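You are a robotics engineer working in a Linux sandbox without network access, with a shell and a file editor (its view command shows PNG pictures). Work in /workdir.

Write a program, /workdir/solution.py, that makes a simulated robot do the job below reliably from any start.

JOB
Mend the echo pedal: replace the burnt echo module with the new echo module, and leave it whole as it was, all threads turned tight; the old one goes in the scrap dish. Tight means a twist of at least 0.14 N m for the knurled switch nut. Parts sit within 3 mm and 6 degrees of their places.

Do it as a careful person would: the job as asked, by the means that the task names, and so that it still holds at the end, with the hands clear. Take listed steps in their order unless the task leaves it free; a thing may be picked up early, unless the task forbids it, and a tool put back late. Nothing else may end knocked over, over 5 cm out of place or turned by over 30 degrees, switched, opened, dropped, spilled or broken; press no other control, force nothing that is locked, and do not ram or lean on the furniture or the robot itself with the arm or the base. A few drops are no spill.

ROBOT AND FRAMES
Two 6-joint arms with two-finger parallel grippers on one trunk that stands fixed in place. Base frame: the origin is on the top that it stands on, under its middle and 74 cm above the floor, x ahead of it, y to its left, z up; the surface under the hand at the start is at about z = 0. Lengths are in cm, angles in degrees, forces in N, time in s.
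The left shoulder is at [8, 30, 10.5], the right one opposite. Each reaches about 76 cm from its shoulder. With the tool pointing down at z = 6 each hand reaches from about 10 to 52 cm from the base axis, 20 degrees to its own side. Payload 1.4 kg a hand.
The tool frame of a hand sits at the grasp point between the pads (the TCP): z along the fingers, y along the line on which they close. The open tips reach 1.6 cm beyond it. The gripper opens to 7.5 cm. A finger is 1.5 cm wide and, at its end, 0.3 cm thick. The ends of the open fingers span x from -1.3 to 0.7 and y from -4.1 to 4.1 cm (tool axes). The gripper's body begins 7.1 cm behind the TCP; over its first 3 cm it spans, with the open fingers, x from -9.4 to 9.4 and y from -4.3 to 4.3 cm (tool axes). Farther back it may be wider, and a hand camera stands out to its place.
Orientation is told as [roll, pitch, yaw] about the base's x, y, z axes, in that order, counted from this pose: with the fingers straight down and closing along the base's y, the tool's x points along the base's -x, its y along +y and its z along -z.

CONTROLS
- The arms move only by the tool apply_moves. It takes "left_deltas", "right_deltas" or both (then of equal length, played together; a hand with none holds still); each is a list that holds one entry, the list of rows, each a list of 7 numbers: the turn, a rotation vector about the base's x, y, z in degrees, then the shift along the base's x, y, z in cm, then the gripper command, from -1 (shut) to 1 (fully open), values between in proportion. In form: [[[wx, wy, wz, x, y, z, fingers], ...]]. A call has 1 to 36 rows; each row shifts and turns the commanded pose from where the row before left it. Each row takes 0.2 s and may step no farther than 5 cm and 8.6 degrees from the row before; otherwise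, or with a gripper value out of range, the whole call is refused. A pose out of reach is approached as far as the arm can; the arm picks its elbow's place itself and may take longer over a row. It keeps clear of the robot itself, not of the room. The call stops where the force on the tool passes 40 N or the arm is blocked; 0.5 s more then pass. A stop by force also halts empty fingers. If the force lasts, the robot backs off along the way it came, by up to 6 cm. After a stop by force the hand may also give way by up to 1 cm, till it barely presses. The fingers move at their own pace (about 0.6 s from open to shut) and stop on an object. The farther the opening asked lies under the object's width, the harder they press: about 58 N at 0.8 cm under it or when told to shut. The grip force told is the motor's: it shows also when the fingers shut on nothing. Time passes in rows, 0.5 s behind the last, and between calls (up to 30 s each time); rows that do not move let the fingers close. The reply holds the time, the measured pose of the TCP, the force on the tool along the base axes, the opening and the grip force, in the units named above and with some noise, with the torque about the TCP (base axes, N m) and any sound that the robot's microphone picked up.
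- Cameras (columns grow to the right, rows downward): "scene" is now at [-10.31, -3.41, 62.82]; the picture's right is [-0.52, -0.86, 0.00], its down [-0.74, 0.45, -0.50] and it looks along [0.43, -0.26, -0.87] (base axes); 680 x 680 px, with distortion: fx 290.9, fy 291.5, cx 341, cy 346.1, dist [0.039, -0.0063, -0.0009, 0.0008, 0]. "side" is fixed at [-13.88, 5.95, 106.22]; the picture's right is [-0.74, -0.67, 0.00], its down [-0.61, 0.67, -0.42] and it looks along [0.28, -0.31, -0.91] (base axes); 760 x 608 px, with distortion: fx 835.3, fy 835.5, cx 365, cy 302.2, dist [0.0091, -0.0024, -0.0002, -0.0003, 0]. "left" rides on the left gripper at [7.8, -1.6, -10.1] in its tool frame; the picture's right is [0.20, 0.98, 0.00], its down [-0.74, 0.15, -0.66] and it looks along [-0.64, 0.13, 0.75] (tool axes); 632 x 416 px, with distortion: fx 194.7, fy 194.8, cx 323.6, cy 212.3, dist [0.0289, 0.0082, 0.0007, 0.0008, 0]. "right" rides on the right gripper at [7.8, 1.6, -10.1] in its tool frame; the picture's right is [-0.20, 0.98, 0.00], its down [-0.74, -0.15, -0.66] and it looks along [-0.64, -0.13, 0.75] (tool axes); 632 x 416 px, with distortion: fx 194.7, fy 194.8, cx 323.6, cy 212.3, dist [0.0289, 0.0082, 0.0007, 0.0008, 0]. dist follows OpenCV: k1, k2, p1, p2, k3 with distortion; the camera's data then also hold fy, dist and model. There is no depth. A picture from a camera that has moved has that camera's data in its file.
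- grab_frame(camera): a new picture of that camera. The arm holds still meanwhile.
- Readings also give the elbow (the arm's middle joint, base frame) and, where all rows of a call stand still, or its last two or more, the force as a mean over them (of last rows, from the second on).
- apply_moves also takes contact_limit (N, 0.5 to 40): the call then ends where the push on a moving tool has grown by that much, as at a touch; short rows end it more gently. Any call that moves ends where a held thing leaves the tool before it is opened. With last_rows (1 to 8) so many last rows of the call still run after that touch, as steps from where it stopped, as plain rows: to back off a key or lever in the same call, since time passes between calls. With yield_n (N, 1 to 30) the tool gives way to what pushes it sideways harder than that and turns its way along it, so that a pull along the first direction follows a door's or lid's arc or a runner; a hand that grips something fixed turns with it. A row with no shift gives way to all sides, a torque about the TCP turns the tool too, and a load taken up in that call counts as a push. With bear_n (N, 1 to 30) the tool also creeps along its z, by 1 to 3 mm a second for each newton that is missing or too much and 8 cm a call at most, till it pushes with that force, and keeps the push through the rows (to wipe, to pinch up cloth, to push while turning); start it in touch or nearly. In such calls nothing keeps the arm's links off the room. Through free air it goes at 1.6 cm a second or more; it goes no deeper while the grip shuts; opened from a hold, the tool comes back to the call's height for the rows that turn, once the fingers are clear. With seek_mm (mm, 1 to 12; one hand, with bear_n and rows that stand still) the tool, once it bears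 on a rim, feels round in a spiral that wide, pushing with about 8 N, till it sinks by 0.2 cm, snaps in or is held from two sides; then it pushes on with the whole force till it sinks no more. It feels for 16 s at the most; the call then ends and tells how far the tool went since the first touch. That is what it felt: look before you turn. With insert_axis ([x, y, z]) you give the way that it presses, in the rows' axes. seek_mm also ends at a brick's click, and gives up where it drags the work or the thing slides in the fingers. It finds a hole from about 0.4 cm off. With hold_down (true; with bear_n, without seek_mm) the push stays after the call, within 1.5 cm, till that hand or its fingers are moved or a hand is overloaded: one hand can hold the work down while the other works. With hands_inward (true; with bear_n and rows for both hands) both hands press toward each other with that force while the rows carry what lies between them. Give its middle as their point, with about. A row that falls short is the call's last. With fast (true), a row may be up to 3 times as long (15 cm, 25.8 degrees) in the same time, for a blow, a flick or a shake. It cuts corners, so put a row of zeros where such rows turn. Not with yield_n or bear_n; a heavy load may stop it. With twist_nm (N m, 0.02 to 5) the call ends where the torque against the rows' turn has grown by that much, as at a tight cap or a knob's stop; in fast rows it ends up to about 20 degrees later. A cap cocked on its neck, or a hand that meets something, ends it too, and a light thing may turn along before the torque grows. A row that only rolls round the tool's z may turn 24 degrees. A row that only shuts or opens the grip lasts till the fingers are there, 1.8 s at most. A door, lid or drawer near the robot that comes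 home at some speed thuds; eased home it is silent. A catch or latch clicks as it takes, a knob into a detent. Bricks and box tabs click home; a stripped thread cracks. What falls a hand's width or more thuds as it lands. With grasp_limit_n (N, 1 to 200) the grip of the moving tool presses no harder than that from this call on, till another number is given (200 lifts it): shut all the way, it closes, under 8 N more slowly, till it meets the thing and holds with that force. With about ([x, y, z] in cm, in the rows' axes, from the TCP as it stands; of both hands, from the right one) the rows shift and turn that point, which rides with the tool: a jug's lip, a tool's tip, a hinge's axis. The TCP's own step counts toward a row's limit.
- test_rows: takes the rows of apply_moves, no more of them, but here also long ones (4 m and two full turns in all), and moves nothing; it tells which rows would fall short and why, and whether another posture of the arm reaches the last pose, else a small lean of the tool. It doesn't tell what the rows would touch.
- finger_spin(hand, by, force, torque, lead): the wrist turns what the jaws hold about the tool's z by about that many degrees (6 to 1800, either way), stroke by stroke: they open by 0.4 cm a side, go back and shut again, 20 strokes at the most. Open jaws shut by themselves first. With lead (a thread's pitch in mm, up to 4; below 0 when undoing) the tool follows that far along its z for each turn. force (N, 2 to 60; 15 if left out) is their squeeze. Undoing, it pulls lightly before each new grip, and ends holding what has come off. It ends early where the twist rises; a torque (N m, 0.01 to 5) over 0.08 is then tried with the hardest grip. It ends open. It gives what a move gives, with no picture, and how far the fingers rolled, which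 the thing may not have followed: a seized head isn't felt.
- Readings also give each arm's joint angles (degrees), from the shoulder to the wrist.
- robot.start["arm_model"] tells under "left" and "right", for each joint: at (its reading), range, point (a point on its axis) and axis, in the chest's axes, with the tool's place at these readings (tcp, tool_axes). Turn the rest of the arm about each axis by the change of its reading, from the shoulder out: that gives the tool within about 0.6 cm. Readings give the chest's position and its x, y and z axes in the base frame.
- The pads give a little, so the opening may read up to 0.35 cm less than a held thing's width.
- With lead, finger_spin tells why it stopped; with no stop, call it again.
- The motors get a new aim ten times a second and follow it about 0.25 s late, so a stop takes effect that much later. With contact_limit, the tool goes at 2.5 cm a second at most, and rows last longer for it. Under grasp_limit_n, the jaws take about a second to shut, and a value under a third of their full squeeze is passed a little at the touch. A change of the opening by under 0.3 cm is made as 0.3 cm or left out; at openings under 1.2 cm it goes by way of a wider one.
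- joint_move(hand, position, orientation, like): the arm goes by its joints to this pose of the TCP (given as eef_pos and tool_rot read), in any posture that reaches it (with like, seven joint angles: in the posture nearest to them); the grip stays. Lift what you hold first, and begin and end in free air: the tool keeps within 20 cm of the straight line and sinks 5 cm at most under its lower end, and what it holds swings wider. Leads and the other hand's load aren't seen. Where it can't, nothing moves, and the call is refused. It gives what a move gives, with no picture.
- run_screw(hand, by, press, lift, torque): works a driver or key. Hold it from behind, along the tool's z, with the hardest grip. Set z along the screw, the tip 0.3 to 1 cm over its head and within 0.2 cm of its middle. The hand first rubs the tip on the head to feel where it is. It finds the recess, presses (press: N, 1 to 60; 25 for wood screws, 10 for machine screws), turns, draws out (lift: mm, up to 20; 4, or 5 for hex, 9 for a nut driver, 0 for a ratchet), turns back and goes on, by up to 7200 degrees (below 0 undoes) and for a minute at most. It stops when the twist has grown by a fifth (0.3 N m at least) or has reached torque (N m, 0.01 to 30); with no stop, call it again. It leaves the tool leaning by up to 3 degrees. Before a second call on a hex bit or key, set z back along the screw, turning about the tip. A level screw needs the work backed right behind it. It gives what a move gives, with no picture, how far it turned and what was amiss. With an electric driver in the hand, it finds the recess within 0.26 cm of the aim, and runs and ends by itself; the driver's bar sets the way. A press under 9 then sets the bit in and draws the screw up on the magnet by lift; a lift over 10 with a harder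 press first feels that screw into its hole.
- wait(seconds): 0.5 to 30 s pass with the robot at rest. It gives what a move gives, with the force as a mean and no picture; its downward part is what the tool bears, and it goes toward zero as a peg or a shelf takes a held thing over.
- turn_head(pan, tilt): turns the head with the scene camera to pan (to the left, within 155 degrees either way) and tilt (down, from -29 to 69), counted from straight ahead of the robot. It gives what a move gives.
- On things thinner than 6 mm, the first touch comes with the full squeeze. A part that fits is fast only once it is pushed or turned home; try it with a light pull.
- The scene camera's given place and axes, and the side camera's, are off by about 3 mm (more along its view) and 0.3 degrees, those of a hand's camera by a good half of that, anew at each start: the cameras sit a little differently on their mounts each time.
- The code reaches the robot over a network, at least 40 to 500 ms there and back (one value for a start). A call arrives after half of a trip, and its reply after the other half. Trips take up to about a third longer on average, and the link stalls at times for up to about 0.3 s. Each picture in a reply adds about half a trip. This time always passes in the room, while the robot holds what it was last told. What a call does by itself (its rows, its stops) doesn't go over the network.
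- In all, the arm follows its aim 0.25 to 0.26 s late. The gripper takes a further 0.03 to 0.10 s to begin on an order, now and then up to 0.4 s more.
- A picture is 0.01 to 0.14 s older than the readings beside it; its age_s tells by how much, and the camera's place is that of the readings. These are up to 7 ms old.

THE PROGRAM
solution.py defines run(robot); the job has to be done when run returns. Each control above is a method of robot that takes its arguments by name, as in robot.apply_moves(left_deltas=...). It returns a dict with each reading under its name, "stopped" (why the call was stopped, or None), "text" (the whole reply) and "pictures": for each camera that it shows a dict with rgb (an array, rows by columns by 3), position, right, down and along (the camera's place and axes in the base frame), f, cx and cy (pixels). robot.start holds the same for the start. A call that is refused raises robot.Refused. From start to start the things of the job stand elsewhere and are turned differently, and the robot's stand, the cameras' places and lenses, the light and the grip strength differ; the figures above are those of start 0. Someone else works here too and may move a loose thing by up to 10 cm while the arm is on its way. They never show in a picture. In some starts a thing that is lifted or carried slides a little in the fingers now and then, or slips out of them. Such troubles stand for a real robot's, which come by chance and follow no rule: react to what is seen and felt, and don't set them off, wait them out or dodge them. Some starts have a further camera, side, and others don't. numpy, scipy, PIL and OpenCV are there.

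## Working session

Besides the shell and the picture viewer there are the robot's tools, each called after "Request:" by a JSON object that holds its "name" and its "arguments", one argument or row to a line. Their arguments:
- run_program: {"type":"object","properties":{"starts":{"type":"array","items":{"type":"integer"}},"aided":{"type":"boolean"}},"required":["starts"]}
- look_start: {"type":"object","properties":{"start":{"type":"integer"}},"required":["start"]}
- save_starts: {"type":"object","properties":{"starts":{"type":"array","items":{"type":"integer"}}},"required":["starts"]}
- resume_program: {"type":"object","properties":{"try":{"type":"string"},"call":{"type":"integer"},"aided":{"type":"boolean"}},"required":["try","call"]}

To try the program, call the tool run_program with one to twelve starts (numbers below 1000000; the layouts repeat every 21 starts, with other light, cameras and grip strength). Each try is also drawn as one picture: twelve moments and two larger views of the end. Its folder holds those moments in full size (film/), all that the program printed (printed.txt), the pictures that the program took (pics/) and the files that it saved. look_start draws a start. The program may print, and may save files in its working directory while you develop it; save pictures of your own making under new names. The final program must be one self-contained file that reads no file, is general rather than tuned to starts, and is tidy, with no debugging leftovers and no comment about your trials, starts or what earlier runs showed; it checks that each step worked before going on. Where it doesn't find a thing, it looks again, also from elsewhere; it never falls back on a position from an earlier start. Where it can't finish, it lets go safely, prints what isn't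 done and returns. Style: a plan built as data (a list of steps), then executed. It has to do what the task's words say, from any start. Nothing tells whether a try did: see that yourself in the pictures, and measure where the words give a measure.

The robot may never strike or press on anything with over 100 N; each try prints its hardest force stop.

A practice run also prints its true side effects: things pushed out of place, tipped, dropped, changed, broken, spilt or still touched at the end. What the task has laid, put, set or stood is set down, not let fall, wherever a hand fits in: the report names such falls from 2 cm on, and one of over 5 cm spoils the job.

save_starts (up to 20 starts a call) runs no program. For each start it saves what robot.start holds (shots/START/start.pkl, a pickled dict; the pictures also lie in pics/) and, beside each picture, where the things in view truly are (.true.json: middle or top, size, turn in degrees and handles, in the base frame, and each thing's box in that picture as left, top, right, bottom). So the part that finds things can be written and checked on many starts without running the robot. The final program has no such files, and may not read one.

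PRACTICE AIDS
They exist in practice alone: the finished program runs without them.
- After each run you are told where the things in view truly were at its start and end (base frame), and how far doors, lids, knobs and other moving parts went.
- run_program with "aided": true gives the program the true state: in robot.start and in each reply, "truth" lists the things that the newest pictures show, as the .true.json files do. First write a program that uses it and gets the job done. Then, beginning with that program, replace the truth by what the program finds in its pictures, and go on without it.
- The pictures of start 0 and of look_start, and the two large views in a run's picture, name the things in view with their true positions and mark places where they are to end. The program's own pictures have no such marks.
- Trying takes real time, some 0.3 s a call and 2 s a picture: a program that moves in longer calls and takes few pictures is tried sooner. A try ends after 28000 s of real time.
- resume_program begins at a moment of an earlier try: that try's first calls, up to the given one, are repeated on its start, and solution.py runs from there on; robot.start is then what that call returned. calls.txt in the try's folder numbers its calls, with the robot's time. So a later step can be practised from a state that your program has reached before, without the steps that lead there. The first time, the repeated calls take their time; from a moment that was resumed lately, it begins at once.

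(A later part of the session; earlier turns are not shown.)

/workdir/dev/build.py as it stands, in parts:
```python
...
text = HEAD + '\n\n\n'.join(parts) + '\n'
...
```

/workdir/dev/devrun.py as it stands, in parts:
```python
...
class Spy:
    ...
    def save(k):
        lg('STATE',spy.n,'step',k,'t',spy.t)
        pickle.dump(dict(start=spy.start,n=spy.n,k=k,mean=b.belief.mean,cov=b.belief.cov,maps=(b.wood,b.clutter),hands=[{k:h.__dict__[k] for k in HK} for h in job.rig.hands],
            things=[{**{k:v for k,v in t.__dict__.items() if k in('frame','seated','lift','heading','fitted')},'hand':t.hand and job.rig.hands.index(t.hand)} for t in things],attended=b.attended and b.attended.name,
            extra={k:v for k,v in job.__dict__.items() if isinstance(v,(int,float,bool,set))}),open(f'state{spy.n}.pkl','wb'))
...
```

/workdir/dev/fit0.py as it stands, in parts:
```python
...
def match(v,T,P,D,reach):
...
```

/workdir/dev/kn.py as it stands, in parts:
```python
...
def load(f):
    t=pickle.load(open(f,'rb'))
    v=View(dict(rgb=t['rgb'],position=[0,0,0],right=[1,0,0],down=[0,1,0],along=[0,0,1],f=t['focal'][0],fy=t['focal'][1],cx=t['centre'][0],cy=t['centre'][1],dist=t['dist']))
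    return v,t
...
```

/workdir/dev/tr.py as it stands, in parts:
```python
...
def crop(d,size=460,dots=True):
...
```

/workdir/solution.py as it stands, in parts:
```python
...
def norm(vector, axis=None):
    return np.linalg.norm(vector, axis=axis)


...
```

Request:
{"name": "run_program", "arguments": {
  "starts": [165,169,172,174,181,183,185,187,188,178,168,175]
}}

```text
start 165: the program ran to its end; ended at 1465 s after 910 calls; force stops 0; side effects: none; picture: runs/055_start165/film.png
truly, at the start (base frame, cm): echo pedal base middle [13.6, -9.2, 2.7], turned -136.0 degrees; echo pedal cover middle [13.6, -9.2, 2.2], turned -136.0 degrees; new echo module middle [18.6, 10.3, 1.3], turned -112.0 degrees; knurled switch nut middle [9.0, -13.6, 4.1], turned -136.0 degrees; pedal knob middle [18.0, -4.9, 4.6], turned -136.0 degrees; pedal knob middle [15.7, -7.1, 4.6], turned -136.0 degrees; pedal knob middle [13.4, -9.4, 4.6], turned -136.0 degrees; scrap dish top [22.4, -38.7, 0.4], turned -85.0 degrees; patch lead middle [34.7, 33.7, 0.7]; power plug middle [46.7, 31.6, 0.9], turned -90.0 degrees; power plug middle [46.7, 35.6, 0.9], turned -90.0 degrees; power plug middle [46.7, 38.8, 0.9], turned -90.0 degrees; patch lead middle [34.7, 40.9, 0.7]; scrap dish middle [22.4, -38.7, 0.7], turned -85.0 degrees; patch plug middle [24.8, 31.6, 1.1], turned -90.0 degrees; patch lead tray middle [31.2, 40.8, 0.5], turned -90.0 degrees
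truly, at the end (base frame, cm): echo pedal base middle [13.3, -9.5, 2.7], turned -132.0 degrees; echo pedal cover middle [13.3, -9.5, 2.2], turned -131.0 degrees; new echo module middle [11.2, -11.8, 2.1], turned -131.0 degrees; knurled switch nut middle [9.1, -14.2, 4.1], turned -75.0 degrees; pedal knob middle [17.4, -4.8, 4.6], turned -133.0 degrees; pedal knob middle [15.3, -7.2, 4.6], turned -133.0 degrees; pedal knob middle [13.2, -9.6, 4.6], turned -132.0 degrees; burnt echo module middle [22.3, -38.8, 1.3], turned -163.0 degrees; scrap dish top [22.4, -38.7, 0.4], turned -85.0 degrees; patch plug middle [24.8, 46.0, 1.1], turned -90.0 degrees; patch plug middle [24.8, 42.8, 1.1], turned -90.0 degrees; scrap dish middle [22.4, -38.7, 0.7], turned -85.0 degrees; patch plug middle [24.8, 50.0, 1.1], turned -90.0 degrees; patch plug middle [24.8, 38.8, 1.1], turned -90.0 degrees; patch plug middle [24.8, 35.6, 1.1], turned -90.0 degrees; patch lead tray middle [31.2, 40.8, 0.5], turned -90.0 degrees
The pedal is mended and the burnt module is in the scrap dish.

start 169: the program ran to its end; ended at 1816 s after 1162 calls; force stops 1, the hardest at 48 N; side effects: none; picture: runs/055_start169/film.png
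truly, at the start (base frame, cm): echo pedal base middle [13.1, -10.9, 2.7], turned -133.0 degrees; echo pedal cover middle [13.1, -10.9, 2.2], turned -133.0 degrees; new echo module middle [15.5, 9.5, 1.3], turned -96.0 degrees; knurled switch nut middle [8.8, -15.4, 4.1], turned -133.0 degrees; pedal knob middle [17.4, -6.4, 4.6], turned -133.0 degrees; pedal knob middle [15.2, -8.7, 4.6], turned -133.0 degrees; pedal knob middle [13.0, -11.0, 4.6], turned -133.0 degrees; scrap dish top [20.9, -41.7, 0.4], turned -111.0 degrees; patch lead middle [34.7, 33.7, 0.7]; power plug middle [46.7, 31.6, 0.9], turned -90.0 degrees; echo pedal leaflet middle [43.3, -24.4, 13.3], turned -76.0 degrees; power plug middle [46.7, 35.6, 0.9], turned -90.0 degrees; power plug middle [46.7, 38.8, 0.9], turned -90.0 degrees; patch lead middle [34.7, 40.9, 0.7]; patch plug middle [24.8, 31.6, 1.1], turned -90.0 degrees; patch lead tray middle [31.2, 40.8, 0.5], turned -90.0 degrees
truly, at the end (base frame, cm): echo pedal base middle [13.5, -11.8, 2.7], turned -141.0 degrees; echo pedal cover middle [13.6, -11.7, 2.2], turned -141.0 degrees; new echo module middle [11.1, -13.8, 2.1], turned -141.0 degrees; knurled switch nut middle [8.7, -15.8, 4.1], turned 45.0 degrees; pedal knob middle [18.3, -7.9, 4.6], turned -142.0 degrees; pedal knob middle [15.9, -9.9, 4.6], turned -142.0 degrees; pedal knob middle [13.4, -11.9, 4.6], turned -138.0 degrees; burnt echo module middle [20.8, -42.4, 1.3], turned 68.0 degrees; scrap dish top [20.9, -41.7, 0.4], turned -111.0 degrees; patch plug middle [24.8, 46.0, 1.1], turned -90.0 degrees; scrap dish middle [20.9, -41.7, 0.7], turned -111.0 degrees; patch plug middle [24.8, 42.8, 1.1], turned -90.0 degrees; patch plug middle [24.8, 50.0, 1.1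], turned -90.0 degrees; patch plug middle [24.8, 38.8, 1.1], turned -90.0 degrees; patch plug middle [24.8, 35.6, 1.1], turned -90.0 degrees; patch lead tray middle [31.2, 40.8, 0.5], turned -90.0 degrees
check_pointer: the knob 2 is turned by 5 degrees
plug_in: the left hand was stopped in row 3 (right hand): the force on the tool passed its limit at 48 N (the readings are from after the stop); the commanded pose is now the measured one
plug_in: the knob 3 is not where it was
The pedal is mended and the burnt module is in the scrap dish.

start 172: the program ran to its end; ended at 1318 s after 870 calls; force stops 0; side effects: none; picture: runs/055_start172/film.png
truly, at the start (base frame, cm): echo pedal base middle [23.4, -19.7, 2.7], turned -61.0 degrees; echo pedal cover middle [23.4, -19.7, 2.2], turned -61.0 degrees; new echo module middle [16.4, 6.5, 1.3], turned -92.0 degrees; knurled switch nut middle [26.4, -25.3, 4.1], turned -61.0 degrees; pedal knob middle [20.4, -14.3, 4.6], turned -61.0 degrees; pedal knob middle [21.9, -17.1, 4.6], turned -61.0 degrees; pedal knob middle [23.5, -19.9, 4.6], turned -61.0 degrees; scrap dish top [19.5, -40.4, 0.4], turned -82.0 degrees; patch lead middle [34.7, 33.7, 0.7]; power plug middle [46.7, 31.6, 0.9], turned -90.0 degrees; power plug middle [46.7, 35.6, 0.9], turned -90.0 degrees; power plug middle [46.7, 38.8, 0.9], turned -90.0 degrees; patch lead middle [34.7, 40.9, 0.7]; patch plug middle [24.8, 31.6, 1.1], turned -90.0 degrees; patch lead tray middle [31.2, 40.8, 0.5], turned -90.0 degrees; power plug middle [46.7, 42.8, 0.9], turned -90.0 degrees
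truly, at the end (base frame, cm): echo pedal base middle [23.6, -19.8, 2.7], turned -59.0 degrees; echo pedal cover middle [23.6, -19.9, 2.1], turned -59.0 degrees; new echo module middle [25.2, -22.4, 2.1], turned -60.0 degrees; knurled switch nut middle [26.9, -25.2, 4.1], turned -108.0 degrees; pedal knob middle [20.5, -14.5, 4.6], turned -61.0 degrees; pedal knob middle [22.1, -17.2, 4.6], turned -60.0 degrees; pedal knob middle [23.7, -19.9, 4.6], turned -58.0 degrees; burnt echo module middle [19.8, -40.6, 1.3], turned -113.0 degrees; scrap dish top [19.5, -40.4, 0.4], turned -82.0 degrees; patch plug middle [24.8, 46.0, 1.1], turned -90.0 degrees; patch plug middle [24.8, 42.8, 1.1], turned -90.0 degrees; scrap dish middle [19.5, -40.4, 0.7], turned -82.0 degrees; patch plug middle [24.8, 50.0, 1.1], turned -90.0 degrees; patch plug middle [24.8, 38.8, 1.1], turned -90.0 degrees; patch plug middle [24.8, 35.6, 1.1], turned -90.0 degrees; patch lead tray middle [31.2, 40.8, 0.5], turned -90.0 degrees
The pedal is mended and the burnt module is in the scrap dish.

start 174: the program ran to its end; ended at 1379 s after 896 calls; force stops 1, the hardest at 40 N; side effects: none; picture: runs/055_start174/film.png
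truly, at the start (base frame, cm): echo pedal base middle [23.1, 2.2, 2.7], turned -120.0 degrees; echo pedal cover middle [23.1, 2.2, 2.2], turned -120.0 degrees; new echo module middle [16.6, 18.2, 1.3], turned -97.0 degrees; knurled switch nut middle [20.0, -3.3, 4.1], turned -120.0 degrees; pedal knob middle [26.2, 7.6, 4.6], turned -120.0 degrees; pedal knob middle [24.6, 4.8, 4.6], turned -120.0 degrees; pedal knob middle [23.0, 2.0, 4.6], turned -120.0 degrees; scrap dish top [21.7, -32.8, 0.4], turned -83.0 degrees; scrap dish middle [21.7, -32.8, 0.7], turned -83.0 degrees; power plug middle [46.7, 41.6, 0.9], turned -90.0 degrees; patch lead middle [34.7, 43.7, 0.7]; power plug middle [46.7, 45.6, 0.9], turned -90.0 degrees; patch plug middle [24.8, 41.6, 1.1], turned -90.0 degrees; echo pedal leaflet middle [42.6, -10.8, 13.3], turned -90.0 degrees; power plug middle [46.7, 48.8, 0.9], turned -90.0 degrees; patch plug middle [24.8, 45.6, 1.1], turned -90.0 degrees
truly, at the end (base frame, cm): echo pedal base middle [23.1, 1.4, 2.7], turned -123.0 degrees; echo pedal cover middle [23.1, 1.3, 2.1], turned -123.0 degrees; new echo module middle [21.4, -1.2, 2.1], turned -123.0 degrees; knurled switch nut middle [19.6, -3.9, 4.1], turned -169.0 degrees; pedal knob middle [26.5, 6.6, 4.6], turned -120.0 degrees; pedal knob middle [24.7, 3.9, 4.6], turned -123.0 degrees; pedal knob middle [23.0, 1.2, 4.6], turned -127.0 degrees; burnt echo module middle [22.7, -34.0, 1.3], turned -126.0 degrees; scrap dish top [21.7, -32.7, 0.4], turned -83.0 degrees; patch plug middle [24.8, 45.6, 1.1], turned -90.0 degrees; patch plug middle [24.8, 48.8, 1.1], turned -90.0 degrees; patch plug middle [24.8, 41.6, 1.1], turned -90.0 degrees; patch plug middle [24.8, 52.8,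 1.1], turned -90.0 degrees; patch lead tray middle [31.2, 50.8, 0.5], turned -90.0 degrees; scrap dish middle [21.7, -32.7, 0.7], turned -83.0 degrees; patch lead middle [34.7, 43.7, 0.7]
pull_off: the right hand was stopped in row 7 (left hand): the force on the tool passed its limit at 40 N (the readings are from after the stop); the commanded pose is now the measured one
The pedal is mended and the burnt module is in the scrap dish.

start 181: the program ran to its end; ended at 1613 s after 963 calls; force stops 1, the hardest at 40 N; side effects: none; picture: runs/055_start181/film.png
truly, at the start (base frame, cm): echo pedal base middle [14.9, -8.5, 2.7], turned -108.0 degrees; echo pedal cover middle [14.9, -8.5, 2.2], turned -108.0 degrees; new echo module middle [18.7, 19.8, 1.3], turned -87.0 degrees; knurled switch nut middle [13.0, -14.5, 4.1], turned -108.0 degrees; pedal knob middle [16.8, -2.6, 4.6], turned -108.0 degrees; pedal knob middle [15.8, -5.7, 4.6], turned -108.0 degrees; pedal knob middle [14.9, -8.7, 4.6], turned -108.0 degrees; scrap dish top [21.5, -31.8, 0.4], turned -108.0 degrees; power plug middle [46.7, 41.6, 0.9], turned -90.0 degrees; patch lead middle [34.7, 43.7, 0.7]; power plug middle [46.7, 45.6, 0.9], turned -90.0 degrees; patch plug middle [24.8, 41.6, 1.1], turned -90.0 degrees; scrap dish middle [21.5, -31.8, 0.7], turned -108.0 degrees; power plug middle [46.7, 48.8, 0.9], turned -90.0 degrees; patch plug middle [24.8, 45.6, 1.1], turned -90.0 degrees; patch lead middle [34.7, 50.9, 0.7]
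truly, at the end (base frame, cm): echo pedal base middle [13.5, -8.5, 2.7], turned -114.0 degrees; echo pedal cover middle [13.6, -8.4, 2.1], turned -114.0 degrees; new echo module middle [12.2, -11.3, 2.1], turned -115.0 degrees; knurled switch nut middle [10.9, -14.2, 4.1], turned -105.0 degrees; pedal knob middle [16.0, -2.8, 4.6], turned -113.0 degrees; pedal knob middle [14.7, -5.7, 4.6], turned -118.0 degrees; pedal knob middle [13.4, -8.7, 4.6], turned -117.0 degrees; burnt echo module middle [21.3, -32.0, 1.3], turned 120.0 degrees; scrap dish top [21.5, -31.8, 0.4], turned -108.0 degrees; patch plug middle [24.8, 45.6, 1.1], turned -90.0 degrees; patch plug middle [24.8, 41.6, 1.1], turned -90.0 degrees; patch plug middle [24.8, 48.8, 1.1], turned -90.0 degrees; patch plug middle [24.8, 52.8, 1.1], turned -90.0 degrees; patch plug middle [24.8, 56.0, 1.1], turned -90.0 degrees; patch lead tray middle [31.2, 50.8, 0.5], turned -90.0 degrees; scrap dish middle [21.5, -31.8, 0.7], turned -108.0 degrees
pull_off: the left hand was stopped in row 7 (right hand): the force on the tool passed its limit at 40 N (the readings are from after the stop); the commanded pose is now the measured one
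The pedal is mended and the burnt module is in the scrap dish.

start 183: the program ran to its end; ended at 1349 s after 888 calls; force stops 0; side effects: none; picture: runs/055_start183/film.png
truly, at the start (base frame, cm): echo pedal base middle [20.9, -11.6, 2.7], turned -64.0 degrees; echo pedal cover middle [20.9, -11.6, 2.2], turned -64.0 degrees; new echo module middle [19.5, 10.5, 1.3], turned -81.0 degrees; knurled switch nut middle [23.7, -17.3, 4.1], turned -64.0 degrees; pedal knob middle [18.2, -6.0, 4.6], turned -64.0 degrees; pedal knob middle [19.6, -8.9, 4.6], turned -64.0 degrees; pedal knob middle [21.0, -11.8, 4.6], turned -64.0 degrees; scrap dish top [20.1, -40.4, 0.4], turned -108.0 degrees; patch lead middle [34.7, 33.7, 0.7]; power plug middle [46.7, 31.6, 0.9], turned -90.0 degrees; power plug middle [46.7, 35.6, 0.9], turned -90.0 degrees; power plug middle [46.7, 38.8, 0.9], turned -90.0 degrees; patch lead middle [34.7, 40.9, 0.7]; patch plug middle [24.8, 31.6, 1.1], turned -90.0 degrees; patch lead tray middle [31.2, 40.8, 0.5], turned -90.0 degrees; patch plug middle [24.8, 35.6, 1.1], turned -90.0 degrees
truly, at the end (base frame, cm): echo pedal base middle [21.6, -11.9, 2.7], turned -66.0 degrees; echo pedal cover middle [21.6, -11.9, 2.1], turned -66.0 degrees; new echo module middle [22.8, -14.8, 2.1], turned -66.0 degrees; knurled switch nut middle [24.1, -17.7, 4.1], turned -100.0 degrees; pedal knob middle [19.0, -6.3, 4.6], turned -66.0 degrees; pedal knob middle [20.3, -9.2, 4.6], turned -66.0 degrees; pedal knob middle [21.6, -12.1, 4.6], turned -66.0 degrees; burnt echo module middle [20.3, -40.2, 1.3], turned -114.0 degrees; scrap dish top [20.1, -40.4, 0.4], turned -108.0 degrees; scrap dish middle [20.1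, -40.4, 0.7], turned -108.0 degrees; patch plug middle [24.8, 46.0, 1.1], turned -90.0 degrees; patch plug middle [24.8, 42.8, 1.1], turned -90.0 degrees; patch plug middle [24.8, 50.0, 1.1], turned -90.0 degrees; patch plug middle [24.8, 38.8, 1.1], turned -90.0 degrees; patch plug middle [24.8, 35.6, 1.1], turned -90.0 degrees; patch lead tray middle [31.2, 40.8, 0.5], turned -90.0 degrees
plug_in: the knob 2 is not where it was
plug_in: the left hand did not get to its goal
The pedal is mended and the burnt module is in the scrap dish.

start 185: the program ran to its end; ended at 1705 s after 1054 calls; force stops 0; side effects: none; picture: runs/055_start185/film.png
truly, at the start (base frame, cm): echo pedal base middle [15.2, -11.1, 2.7], turned -129.0 degrees; echo pedal cover middle [15.2, -11.1, 2.2], turned -129.0 degrees; new echo module middle [15.9, 8.7, 1.3], turned -104.0 degrees; knurled switch nut middle [11.2, -16.0, 4.1], turned -129.0 degrees; pedal knob middle [19.1, -6.3, 4.6], turned -129.0 degrees; pedal knob middle [17.1, -8.8, 4.6], turned -129.0 degrees; pedal knob middle [15.1, -11.2, 4.6], turned -129.0 degrees; scrap dish top [21.4, -41.8, 0.4], turned -76.0 degrees; patch lead middle [34.7, 33.7, 0.7]; power plug middle [46.7, 31.6, 0.9], turned -90.0 degrees; power plug middle [46.7, 35.6, 0.9], turned -90.0 degrees; power plug middle [46.7, 38.8, 0.9], turned -90.0 degrees; patch lead middle [34.7, 40.9, 0.7]; patch plug middle [24.8, 31.6, 1.1], turned -90.0 degrees; patch lead tray middle [31.2, 40.8, 0.5], turned -90.0 degrees; power plug middle [46.7, 42.8, 0.9], turned -90.0 degrees
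truly, at the end (base frame, cm): echo pedal base middle [14.8, -10.5, 2.7], turned -125.0 degrees; echo pedal cover middle [14.7, -10.5, 2.2], turned -125.0 degrees; new echo module middle [13.0, -13.1, 2.1], turned -124.0 degrees; knurled switch nut middle [11.2, -15.7, 4.1], turned 133.0 degrees; pedal knob middle [18.3, -5.5, 4.6], turned -126.0 degrees; pedal knob middle [16.5, -8.1, 4.6], turned -126.0 degrees; pedal knob middle [14.6, -10.7, 4.6], turned -126.0 degrees; burnt echo module middle [21.1, -41.8, 1.3], turned 17.0 degrees; scrap dish top [21.4, -41.8, 0.4], turned -76.0 degrees; patch plug middle [24.8, 42.8, 1.1], turned -90.0 degrees; patch plug middle [24.8, 46.0, 1.1], turned -90.0 degrees; scrap dish middle [21.4, -41.8, 0.7], turned -76.0 degrees; patch plug middle [24.8, 38.8, 1.1], turned -90.0 degrees; patch plug middle [24.8, 50.0, 1.1], turned -90.0 degrees; patch plug middle [24.8, 35.6, 1.1], turned -90.0 degrees; patch lead tray middle [31.2, 40.8, 0.5], turned -90.0 degrees
The pedal is mended and the burnt module is in the scrap dish.

start 187: the program ran to its end; ended at 1471 s after 905 calls; force stops 0; side effects: none; picture: runs/055_start187/film.png
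truly, at the start (base frame, cm): echo pedal base middle [23.9, 11.0, 2.7], turned -80.0 degrees; echo pedal cover middle [23.9, 11.0, 2.2], turned -80.0 degrees; new echo module middle [18.2, 40.7, 1.3], turned -99.0 degrees; knurled switch nut middle [24.9, 4.7, 4.1], turned -80.0 degrees; pedal knob middle [22.8, 17.1, 4.6], turned -80.0 degrees; pedal knob middle [23.4, 13.9, 4.6], turned -80.0 degrees; pedal knob middle [23.9, 10.8, 4.6], turned -80.0 degrees; scrap dish top [16.5, -7.6, 0.4], turned -67.0 degrees; blue tour t-shirt middle [34.1, -38.7, 4.6], its own corners (two of the hem, then the upper outer ends) [[38.4, -28.8, 0.2], [36.5, -32.0, 0.2], [30.2, -29.0, 3.1], [31.5, -29.1, 0.4]], the middle of its top edge [32.0, -44.5, 7.9], 12% lying open; echo pedal leaflet middle [42.4, 22.7, 13.3], turned -89.0 degrees; spares dish middle [18.6, 40.6, 0.7], turned -99.0 degrees; masking tape roll middle [68.0, -23.0, 1.0], turned -90.0 degrees; scrap dish middle [16.5, -7.6, 0.7], turned -67.0 degrees; copper wire spool middle [69.5, -44.0, 2.5], turned -70.0 degrees; patch plug middle [24.8, 61.6, 1.1], turned -90.0 degrees; patch lead middle [34.7, 63.7, 0.7]
truly, at the end (base frame, cm): echo pedal base middle [23.7, 11.2, 2.7], turned -88.0 degrees; echo pedal cover middle [23.7, 11.1, 2.1], turned -88.0 degrees; new echo module middle [23.8, 8.1, 2.1], turned -88.0 degrees; knurled switch nut middle [23.9, 4.9, 4.1], turned -136.0 degrees; pedal knob middle [23.5, 17.4, 4.6], turned -85.0 degrees; pedal knob middle [23.6, 14.2, 4.6], turned -88.0 degrees; pedal knob middle [23.7, 11.0, 4.6], turned -88.0 degrees; burnt echo module middle [16.5, -7.5, 1.3], turned 30.0 degrees; scrap dish top [16.5, -7.6, 0.4], turned -67.0 degrees; spares dish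 middle [18.6, 40.6, 0.7], turned -99.0 degrees; blue tour t-shirt middle [34.1, -38.8, 4.4], its own corners (two of the hem, then the upper outer ends) [[38.4, -28.8, 0.2], [36.5, -32.0, 0.2], [30.2, -29.0, 3.1], [31.6, -29.1, 0.4]], the middle of its top edge [31.8, -45.5, 6.7], 13% lying open; patch plug middle [24.8, 61.6, 1.1], turned -90.0 degrees; patch plug middle [24.8, 65.6, 1.1], turned -90.0 degrees; patch plug middle [24.8, 68.8, 1.1], turned -90.0 degrees; patch lead middle [34.7, 63.7, 0.7]; patch plug middle [24.8, 72.8, 1.1], turned -90.0 degrees
plug_in: the new module has been moved
The pedal is mended and the burnt module is in the scrap dish.

start 188: the program ran to its end; ended at 1526 s after 938 calls; force stops 0; side effects: none; picture: runs/055_start188/film.png
truly, at the start (base frame, cm): echo pedal base middle [18.6, -21.1, 2.7], turned -58.0 degrees; echo pedal cover middle [18.6, -21.1, 2.2], turned -58.0 degrees; new echo module middle [15.6, 7.7, 1.3], turned -68.0 degrees; knurled switch nut middle [21.9, -26.5, 4.1], turned -58.0 degrees; pedal knob middle [15.3, -15.9, 4.6], turned -58.0 degrees; pedal knob middle [17.0, -18.6, 4.6], turned -58.0 degrees; pedal knob middle [18.7, -21.3, 4.6], turned -58.0 degrees; scrap dish top [20.5, -39.1, 0.4], turned -91.0 degrees; patch lead middle [34.7, 33.7, 0.7]; power plug middle [46.7, 31.6, 0.9], turned -90.0 degrees; power plug middle [46.7, 35.6, 0.9], turned -90.0 degrees; echo pedal leaflet middle [43.0, -21.2, 13.3], turned -101.0 degrees; power plug middle [46.7, 38.8, 0.9], turned -90.0 degrees; patch lead middle [34.7, 40.9, 0.7]; patch plug middle [24.8, 31.6, 1.1], turned -90.0 degrees; patch lead tray middle [31.2, 40.8, 0.5], turned -90.0 degrees
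truly, at the end (base frame, cm): echo pedal base middle [18.8, -21.4, 2.7], turned -51.0 degrees; echo pedal cover middle [18.8, -21.4, 2.1], turned -51.0 degrees; new echo module middle [20.7, -23.8, 2.1], turned -52.0 degrees; knurled switch nut middle [22.7, -26.3, 4.1], turned -101.0 degrees; pedal knob middle [14.9, -16.5, 4.6], turned -55.0 degrees; pedal knob middle [16.9, -19.0, 4.6], turned -53.0 degrees; pedal knob middle [18.9, -21.5, 4.6], turned -52.0 degrees; burnt echo module middle [20.8, -39.3, 1.3], turned -107.0 degrees; scrap dish top [20.5, -39.1, 0.4], turned -91.0 degrees; patch plug middle [24.8, 46.0, 1.1], turned -90.0 degrees; patch plug middle [24.8, 42.8, 1.1], turned -90.0 degrees; patch plug middle [24.8, 50.0, 1.1], turned -90.0 degrees; scrap dish middle [20.5, -39.1, 0.7], turned -91.0 degrees; patch plug middle [24.8, 38.8, 1.1], turned -90.0 degrees; patch plug middle [24.8, 35.6, 1.1], turned -90.0 degrees; patch lead tray middle [31.2, 40.8, 0.5], turned -90.0 degrees
pull_off: no free way for the right hand
pull_off: no free way for the right hand
pull_off: the left hand did not get to its goal
The pedal is mended and the burnt module is in the scrap dish.

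start 178: the program ran to its end; ended at 1732 s after 1142 calls; force stops 0; side effects: none; picture: runs/055_start178/film.png
truly, at the start (base frame, cm): echo pedal base middle [15.5, -16.6, 2.7], turned -88.0 degrees; echo pedal cover middle [15.5, -16.6, 2.2], turned -88.0 degrees; new echo module middle [17.4, 0.7, 1.3], turned -102.0 degrees; knurled switch nut middle [15.7, -22.9, 4.1], turned -88.0 degrees; pedal knob middle [15.2, -10.4, 4.6], turned -88.0 degrees; pedal knob middle [15.3, -13.6, 4.6], turned -88.0 degrees; pedal knob middle [15.5, -16.8, 4.6], turned -88.0 degrees; scrap dish top [13.6, -46.8, 0.4], turned -104.0 degrees; patch lead middle [34.7, 30.9, 0.7]; power plug middle [46.7, 28.8, 0.9], turned -90.0 degrees; power plug middle [46.7, 32.8, 0.9], turned -90.0 degrees; patch lead middle [34.7, 23.7, 0.7]; power plug middle [46.7, 25.6, 0.9], turned -90.0 degrees; patch lead tray middle [31.2, 30.8, 0.5], turned -90.0 degrees; power plug middle [46.7, 36.0, 0.9], turned -90.0 degrees; patch lead middle [34.7, 38.1, 0.7]
truly, at the end (base frame, cm): echo pedal base middle [17.0, -15.8, 2.7], turned -94.0 degrees; echo pedal cover middle [17.0, -15.8, 2.2], turned -95.0 degrees; new echo module middle [16.8, -18.9, 2.1], turned -94.0 degrees; knurled switch nut middle [16.5, -22.1, 4.1], turned 14.0 degrees; pedal knob middle [17.5, -9.6, 4.6], turned -96.0 degrees; pedal knob middle [17.3, -12.8, 4.6], turned -96.0 degrees; pedal knob middle [17.0, -16.0, 4.6], turned -97.0 degrees; burnt echo module middle [13.7, -47.2, 1.3], turned -97.0 degrees; scrap dish top [13.6, -46.8, 0.4], turned -104.0 degrees; scrap dish middle [13.6, -46.8, 0.7], turned -104.0 degrees; patch plug middle [24.8, 40.0, 1.1], turned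 -90.0 degrees; patch plug middle [24.8, 36.0, 1.1], turned -90.0 degrees; patch plug middle [24.8, 32.8, 1.1], turned -90.0 degrees; patch lead middle [34.7, 38.1, 0.7]; patch plug middle [24.8, 28.8, 1.1], turned -90.0 degrees; patch lead tray middle [31.2, 30.8, 0.5], turned -90.0 degrees
screw_on: the fingers did not get hold of the nut
The pedal is mended and the burnt module is in the scrap dish.

start 168: the program ran to its end; ended at 2097 s after 1159 calls; force stops 0; side effects: none; picture: runs/055_start168/film.png
truly, at the start (base frame, cm): echo pedal base middle [23.1, -24.9, 2.7], turned -75.0 degrees; echo pedal cover middle [23.1, -24.9, 2.2], turned -75.0 degrees; new echo module middle [13.5, -3.0, 1.3], turned -99.0 degrees; knurled switch nut middle [24.7, -31.0, 4.1], turned -75.0 degrees; pedal knob middle [21.5, -18.9, 4.6], turned -75.0 degrees; pedal knob middle [22.3, -22.0, 4.6], turned -75.0 degrees; pedal knob middle [23.1, -25.1, 4.6], turned -75.0 degrees; scrap dish top [14.4, -46.0, 0.4], turned -113.0 degrees; patch lead middle [34.7, 30.9, 0.7]; power plug middle [46.7, 28.8, 0.9], turned -90.0 degrees; power plug middle [46.7, 32.8, 0.9], turned -90.0 degrees; power plug middle [46.7, 25.6, 0.9], turned -90.0 degrees; patch lead middle [34.7, 23.7, 0.7]; power plug middle [46.7, 36.0, 0.9], turned -90.0 degrees; patch lead tray middle [31.2, 30.8, 0.5], turned -90.0 degrees; patch lead middle [34.7, 38.1, 0.7]
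truly, at the end (base frame, cm): echo pedal base middle [21.8, -23.1, 2.7], turned -70.0 degrees; echo pedal cover middle [21.7, -23.0, 2.1], turned -69.0 degrees; knurled switch nut middle [24.0, -29.0, 4.1], turned -97.0 degrees; pedal knob middle [19.6, -17.3, 4.6], turned -70.0 degrees; pedal knob middle [20.7, -20.2, 4.6], turned -70.0 degrees; pedal knob middle [21.9, -23.2, 4.6], turned -68.0 degrees; burnt echo module middle [14.3, -46.2, 1.3], turned 17.0 degrees; scrap dish top [14.4, -46.0, 0.4], turned -113.0 degrees; patch plug middle [24.8, 40.0, 1.1], turned -90.0 degrees; scrap dish middle [14.4, -46.0, 0.7], turned -113.0 degrees; patch plug middle [24.8, 36.0, 1.1], turned -90.0 degrees; patch plug middle [24.8, 32.8, 1.1], turned -90.0 degrees; patch lead middle [34.7, 38.1, 0.7]; patch plug middle [24.8, 28.8, 1.1], turned -90.0 degrees; patch lead tray middle [31.2, 30.8, 0.5], turned -90.0 degrees; patch lead middle [34.7, 30.9, 0.7]
pull_off: the left hand was stopped in row 11 (left hand): the arm was blocked (hand on something outside); the commanded pose is now the measured one
screw_on: the left hand was stopped in row 11 (left hand): the arm was blocked (hand on something outside); the commanded pose is now the measured one
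screw_on: the left hand was stopped in row 11 (left hand): the arm was blocked (hand on something outside); the commanded pose is now the measured one
check_pointer: the knob 2 is turned by -8 degrees
plug_in: the knob 2 does not come off
plug_in: the knob 2 does not come off
plug_in: the knob 2 does not come off
The pedal is mended and the burnt module is in the scrap dish.

start 175: the program ran to its end; ended at 1520 s after 957 calls; force stops 0; side effects: none; picture: runs/055_start175/film.png
truly, at the start (base frame, cm): echo pedal base middle [13.7, 13.1, 2.7], turned -94.0 degrees; echo pedal cover middle [13.7, 13.1, 2.2], turned -94.0 degrees; new echo module middle [16.1, 40.4, 1.3], turned -79.0 degrees; knurled switch nut middle [13.3, 6.8, 4.1], turned -94.0 degrees; pedal knob middle [14.2, 19.3, 4.6], turned -94.0 degrees; pedal knob middle [13.9, 16.1, 4.6], turned -94.0 degrees; pedal knob middle [13.7, 12.9, 4.6], turned -94.0 degrees; scrap dish top [14.1, -8.7, 0.4], turned -74.0 degrees; blue tour t-shirt middle [34.1, -38.7, 4.6], its own corners (two of the hem, then the upper outer ends) [[38.4, -28.8, 0.2], [36.5, -32.0, 0.2], [30.2, -29.0, 3.1], [31.5, -29.1, 0.4]], the middle of its top edge [32.0, -44.5, 7.9], 12% lying open; spares dish middle [16.5, 40.4, 0.7], turned -79.0 degrees; echo pedal leaflet middle [42.6, 8.9, 13.3], turned -98.0 degrees; masking tape roll middle [68.0, -23.0, 1.0], turned -90.0 degrees; copper wire spool middle [69.5, -44.0, 2.5], turned -70.0 degrees; patch plug middle [24.8, 61.6, 1.1], turned -90.0 degrees; scrap dish middle [14.1, -8.7, 0.7], turned -74.0 degrees; patch lead middle [34.7, 63.7, 0.7]
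truly, at the end (base frame, cm): echo pedal base middle [13.8, 12.8, 2.7], turned -94.0 degrees; echo pedal cover middle [13.9, 12.8, 2.1], turned -93.0 degrees; new echo module middle [13.6, 9.7, 2.1], turned -94.0 degrees; knurled switch nut middle [13.4, 6.5, 4.1], turned -127.0 degrees; pedal knob middle [14.2, 19.0, 4.6], turned -95.0 degrees; pedal knob middle [14.0, 15.8, 4.6], turned -96.0 degrees; pedal knob middle [13.8, 12.6, 4.6], turned -93.0 degrees; burnt echo module middle [14.3, -8.7, 1.3], turned -149.0 degrees; scrap dish top [14.1, -8.7, 0.4], turned -74.0 degrees; spares dish middle [16.5, 40.4, 0.7], turned -79.0 degrees; blue tour t-shirt middle [34.1, -38.6, 4.6], its own corners (two of the hem, then the upper outer ends) [[38.4, -28.8, 0.2], [36.5, -32.0, 0.2], [30.2, -29.0, 3.1], [31.5, -29.1, 0.4]], the middle of its top edge [32.0, -44.5, 7.9], 12% lying open; patch plug middle [24.8, 61.6, 1.1], turned -90.0 degrees; patch plug middle [24.8, 65.6, 1.1], turned -90.0 degrees; patch plug middle [24.8, 68.8, 1.1], turned -90.0 degrees; patch lead middle [34.7, 63.7, 0.7]; patch lead tray middle [31.2, 70.8, 0.5], turned -90.0 degrees
lift_off: the left hand was stopped in row 1 (left hand): the held thing left the tool; the commanded pose is now the measured one
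fit: the nut is not where it was
plug_in: the knob 3 is not where it was
The pedal is mended and the burnt module is in the scrap dish.
```

```bash
cd /workdir; cmp solution.py tmp/solution_055.py && echo same; python - <<'E'
import numpy as np
R={165:[(13.3,-9.5,-132),(13.3,-9.5,-131),(11.2,-11.8,-131),(9.1,-14.2),(17.4,-4.8,-133),(15.3,-7.2,-133),(13.2,-9.6,-132)],
169:[(13.5,-11.8,-141),(13.6,-11.7,-141),(11.1,-13.8,-141),(8.7,-15.8),(18.3,-7.9,-142),(15.9,-9.9,-142),(13.4,-11.9,-138)],
172:[(23.6,-19.8,-59),(23.6,-19.9,-59),(25.2,-22.4,-60),(26.9,-25.2),(20.5,-14.5,-61),(22.1,-17.2,-60),(23.7,-19.9,-58)],
174:[(23.1,1.4,-123),(23.1,1.3,-123),(21.4,-1.2,-123),(19.6,-3.9),(26.5,6.6,-120),(24.7,3.9,-123),(23.0,1.2,-127)],
181:[(13.5,-8.5,-114),(13.6,-8.4,-114),(12.2,-11.3,-115),(10.9,-14.2),(16.0,-2.8,-113),(14.7,-5.7,-118),(13.4,-8.7,-117)],
183:[(21.6,-11.9,-66),(21.6,-11.9,-66),(22.8,-14.8,-66),(24.1,-17.7),(19.0,-6.3,-66),(20.3,-9.2,-66),(21.6,-12.1,-66)],
185:[(14.8,-10.5,-125),(14.7,-10.5,-125),(13.0,-13.1,-124),(11.2,-15.7),(18.3,-5.5,-126),(16.5,-8.1,-126),(14.6,-10.7,-126)],
187:[(23.7,11.2,-88),(23.7,11.1,-88),(23.8,8.1,-88),(23.9,4.9),(23.5,17.4,-85),(23.6,14.2,-88),(23.7,11.0,-88)],
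188:[(18.8,-21.4,-51),(18.8,-21.4,-51),(20.7,-23.8,-52),(22.7,-26.3),(14.9,-16.5,-55),(16.9,-19.0,-53),(18.9,-21.5,-52)],
178:[(17.0,-15.8,-94),(17.0,-15.8,-95),(16.8,-18.9,-94),(16.5,-22.1),(17.5,-9.6,-96),(17.3,-12.8,-96),(17.0,-16.0,-97)],
168:[(21.8,-23.1,-70),(21.7,-23.0,-69),None,(24.0,-29.0),(19.6,-17.3,-70),(20.7,-20.2,-70),(21.9,-23.2,-68)],
175:[(13.8,12.8,-94),(13.9,12.8,-93),(13.6,9.7,-94),(13.4,6.5),(14.2,19.0,-95),(14.0,15.8,-96),(13.8,12.6,-93)]}
for s,(b,*P) in R.items():
    u=np.array([np.cos(np.radians(b[2])),np.sin(np.radians(b[2]))]); d=[];a=[]
    for p,x in zip(P,(0,3.1,6.3,-6.21,-3.01,0.2)):
        if p is None: continue
        d.append(np.linalg.norm(np.array(p[:2])-b[:2]-x*u)); a+=[abs(p[2]-b[2])] if len(p)>2 else []
    print(s,'worst offset %.1f mm'%(10*max(d)),'worst turn',max(a))
E
ls runs/055_start168/pics/*.png | awk -F/ '{print $NF}' | sed 's/.png//' | sort -n | tr '\n' ' '
```

```text
same
165 worst offset 1.0 mm worst turn 1
169 worst offset 1.4 mm worst turn 3
172 worst offset 1.0 mm worst turn 2
174 worst offset 1.0 mm worst turn 4
181 worst offset 1.4 mm worst turn 4
183 worst offset 1.0 mm worst turn 0
185 worst offset 1.1 mm worst turn 1
187 worst offset 1.0 mm worst turn 3
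188 worst offset 0.7 mm worst turn 4
178 worst offset 0.9 mm worst turn 3
168 worst offset 1.4 mm worst turn 2
175 worst offset 1.0 mm worst turn 2
000_left 000_right 000_scene 000_side 002_scene 011_scene 012_scene 013_side 016_left 017_scene 021_right 022_scene 028_left 031_left 034_left 035_scene 036_scene 043_right 045_right 048_right 049_scene 050_scene 051_scene 059_left 062_left 070_scene 073_left 078_left 088_right 092_right 098_right 113_right 124_right 125_scene 127_right 131_right 139_left 144_left 149_left 163_left 171_left 172_scene 178_right 181_right 189_left 192_left 197_left 210_left 219_left 220_scene 222_left 228_left 236_right 238_right 246_right 248_right 256_right 258_right 264_right 267_right 272_right 274_right 281_right 283_right 289_right 291_right 298_right 300_right 306_right 309_right 315_right 317_right 324_right 327_right 334_right 336_right 342_right 345_right 352_right 354_right 361_right 370_right 378_right 379_scene 382_right 385_right 390_right 405_right 412_right 413_scene 418_left 423_left 432_right 437_right 441_right 452_right 455_right 463_right 464_scene 467_right 471_right 474_right 481_right 484_right 487_right 490_right 498_right 502_right 504_right 508_right 515_right 516_scene 519_right 522_right 527_right 534_right 537_right 541_right 544_right 555_right 559_right 563_right 564_scene 567_right 571_right 576_right 583_right 585_right 588_right 591_right 597_right 601_right 606_left 611_left 619_right 621_right 626_right 628_right 634_right 637_right 643_right 645_right 652_right 654_right 660_right 662_right 669_right 671_right 677_right 679_right 686_right 688_right 694_right 697_right 704_right 706_right 713_right 715_right 722_right 724_right 729_right 732_right 737_right 739_right 746_right 748_right 753_right 755_right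 764_scene 767_left 772_left 780_scene 782_left 787_left 795_right 797_right 805_right 807_right 821_right 827_scene 832_right 836_right 841_right 848_right 850_right 853_right 856_right 865_right 869_right 871_right 876_right 884_right 886_right 887_scene 889_right 892_right 897_right 903_right 905_right 908_right 911_right 918_right 923_right 927_right 929_right 934_right 942_right 945_right 947_scene 949_right 953_right 961_left 964_left 969_left 985_left 989_scene 993_right 997_right 1004_left 1008_left 1013_left 1028_left 1032_scene 1039_right 1044_right 1053_left 1058_left 1063_left 1078_left 1082_scene 1086_left 1091_left 1099_right 1102_right 1107_right 1117_right 1121_right 1124_right 1127_right 1135_right 1139_right 1141_right 1144_right 1152_right 1154_right 1155_scene 1157_right 1162_right 1166_right 1171_right 1173_right 1176_right 1179_right 1185_right 1190_right 1194_right 1196_right 1200_right 1209_right 1211_right 1212_scene 1215_scene 
```

View /workdir/runs/055_start168/film.png

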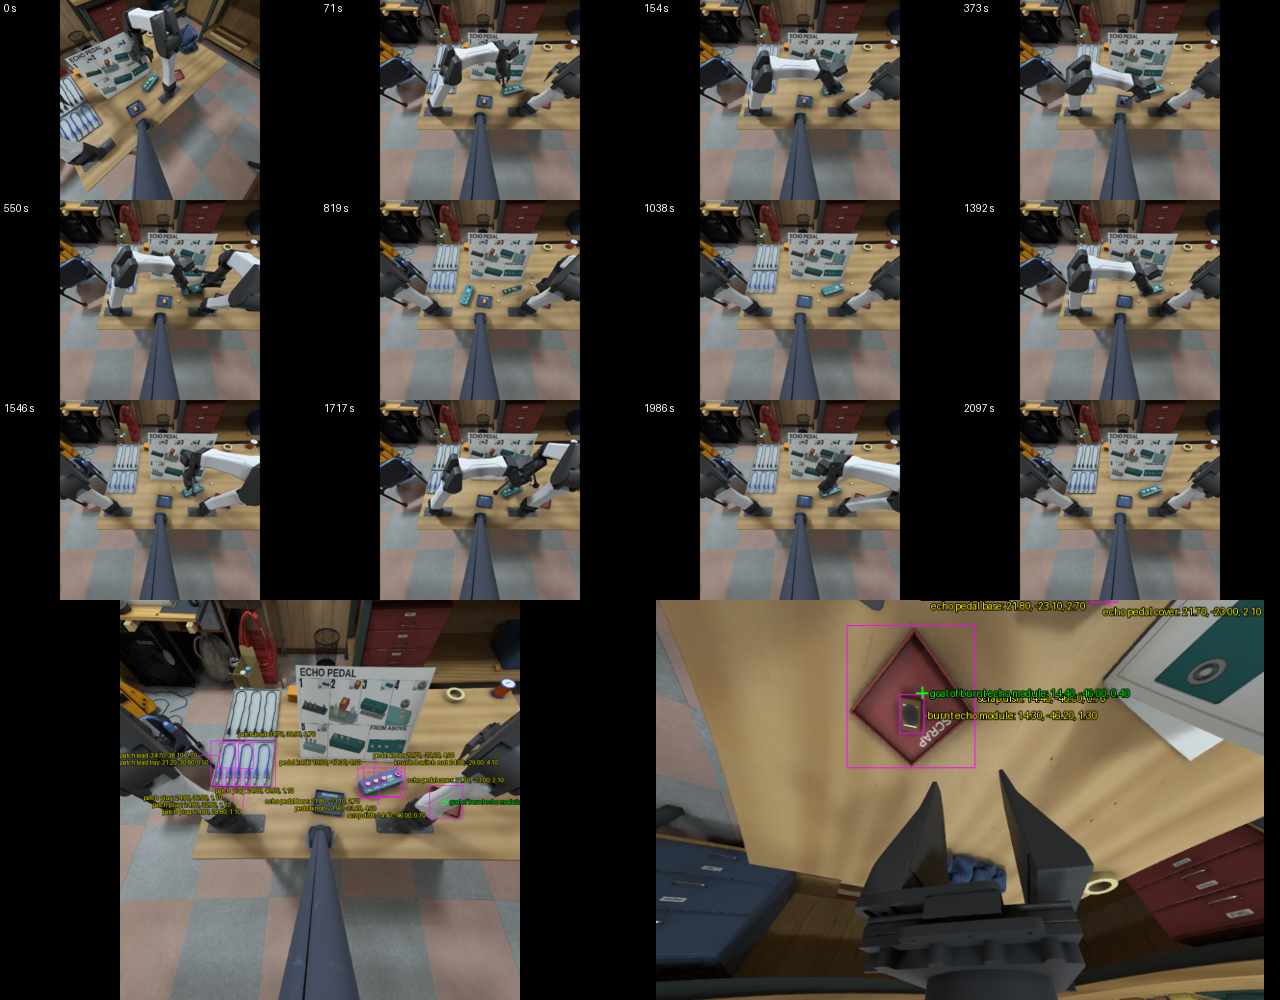

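```bash
cd /workdir; python - <<'E'
from PIL import Image, ImageDraw
names="498_right 504_right 515_right 534_right 945_right 953_right 969_left 985_left 997_right 1013_left 1028_left 1044_right 1063_left 1078_left 1091_left 1117_right".split()
W=Image.new("RGB",(4*400,4*300))
for i,n in enumerate(names):
    im=Image.open(f"runs/055_start168/pics/{n}.png").crop((190,50,457,250)).resize((400,300),Image.BICUBIC)
    ImageDraw.Draw(im).text((4,4),n,fill="yellow")
    W.paste(im,(i%4*400,i//4*300))
W.save("tmp/m168.png")
E
python - <<'E'
import json
for n in "969_left 985_left 1013_left 1028_left 1063_left 1078_left 1107_right 1117_right".split():
    d=json.load(open(f"/workdir/runs/055_start168/pics/{n}.json")); print(n,d['position'],d['along'])
E
```

```text
969_left [13.59, -13.08, 10.85] [0.4589, -0.8688, -0.1863]
985_left [13.59, -12.26, 14.01] [0.4632, -0.8625, -0.2039]
1013_left [21.99, -11.19, 11.05] [-0.1814, -0.9603, -0.2116]
1028_left [22.06, -10.18, 14.38] [-0.182, -0.961, -0.2083]
1063_left [18.62, -23.3, 20.23] [0.0989, 0.1209, -0.9878]
1078_left [18.44, -22.86, 23.65] [0.1111, 0.1199, -0.9866]
1107_right [22.13, -14.55, 17.24] [-0.091, -0.4949, -0.8642]
1117_right [22.16, -14.39, 19.68] [-0.099, -0.5046, -0.8577]
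```

View /workdir/tmp/m168.png

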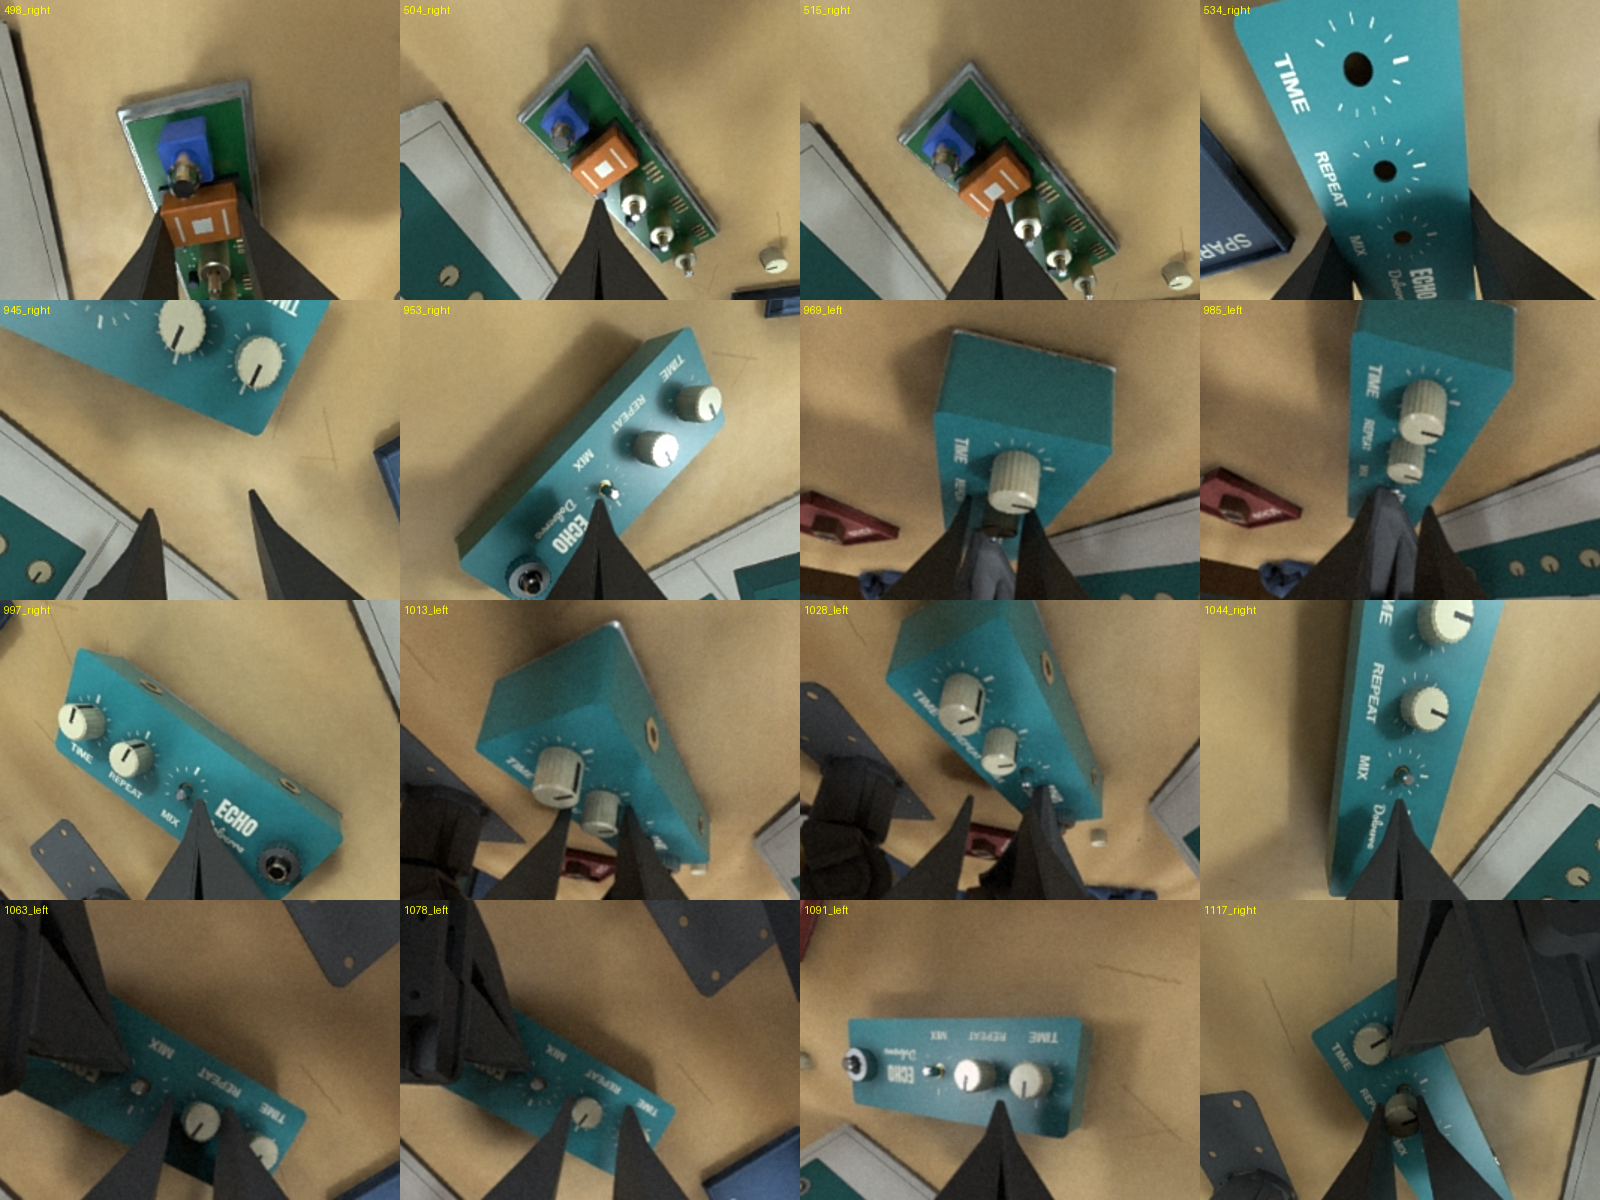

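```bash
cd /workdir; python - <<'E'
import glob,re,numpy as np
rows=[]
for run in sorted(glob.glob('runs/04[1-6]_*')+glob.glob('runs/05[14]_*')):
    try: L=open(run+'/out.txt').read().splitlines()
    except: continue
    cur=[];name=None;side=None;step=''
    for l in L+['0 == end']:
        if ' == ' in l: step=l.split('==')[1].split()[0]
        m=re.match(r'\d+ shut (.*?) [\d.]+ [\d.]+$',l)
        p=re.match(r'\d+ pull \[(.*?)\] (\S+) \[(.*?)\]',l)
        if p: cur.append((np.array(p[1].split(),float)[2],float(p[2]),np.array(p[3].split(),float)[2])); continue
        if cur and not re.match(r'\d+ (pedal lift|\s*heard|\s*!!)',l) and 'heard' not in l:
            rows.append((run[5:],step,name,side,cur)); cur=[]
        if m: name=m[1]
        s=re.match(r'\d+ settled (\w+)',l)
        if s: side=s[1]
import collections
print(len(rows),collections.Counter((r[2][:4],len(r[4])) for r in rows))
for r in rows:
    if len(r[4])>=4: print(r[0],r[1],r[2],r[3],' '.join('%.1f/%.1f/%.0f'%c for c in r[4]))
E
grep -c "does not come off" runs/04[1-6]_*/printed.txt runs/05*/printed.txt | grep -v ":0"
```

```text
195 Counter({('knob', 1): 106, ('burn', 1): 40, ('knob', 2): 37, ('knob', 3): 7, ('burn', 2): 3, ('new ', 1): 1, ('knob', 5): 1})
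046_start105 pull_off knob 3 left -2.5/0.0/-6 -3.7/0.1/-10 -4.5/0.1/-9 -4.8/0.1/-10 -4.8/0.1/-10
runs/046_start105/printed.txt:1
runs/055_start168/printed.txt:3
```

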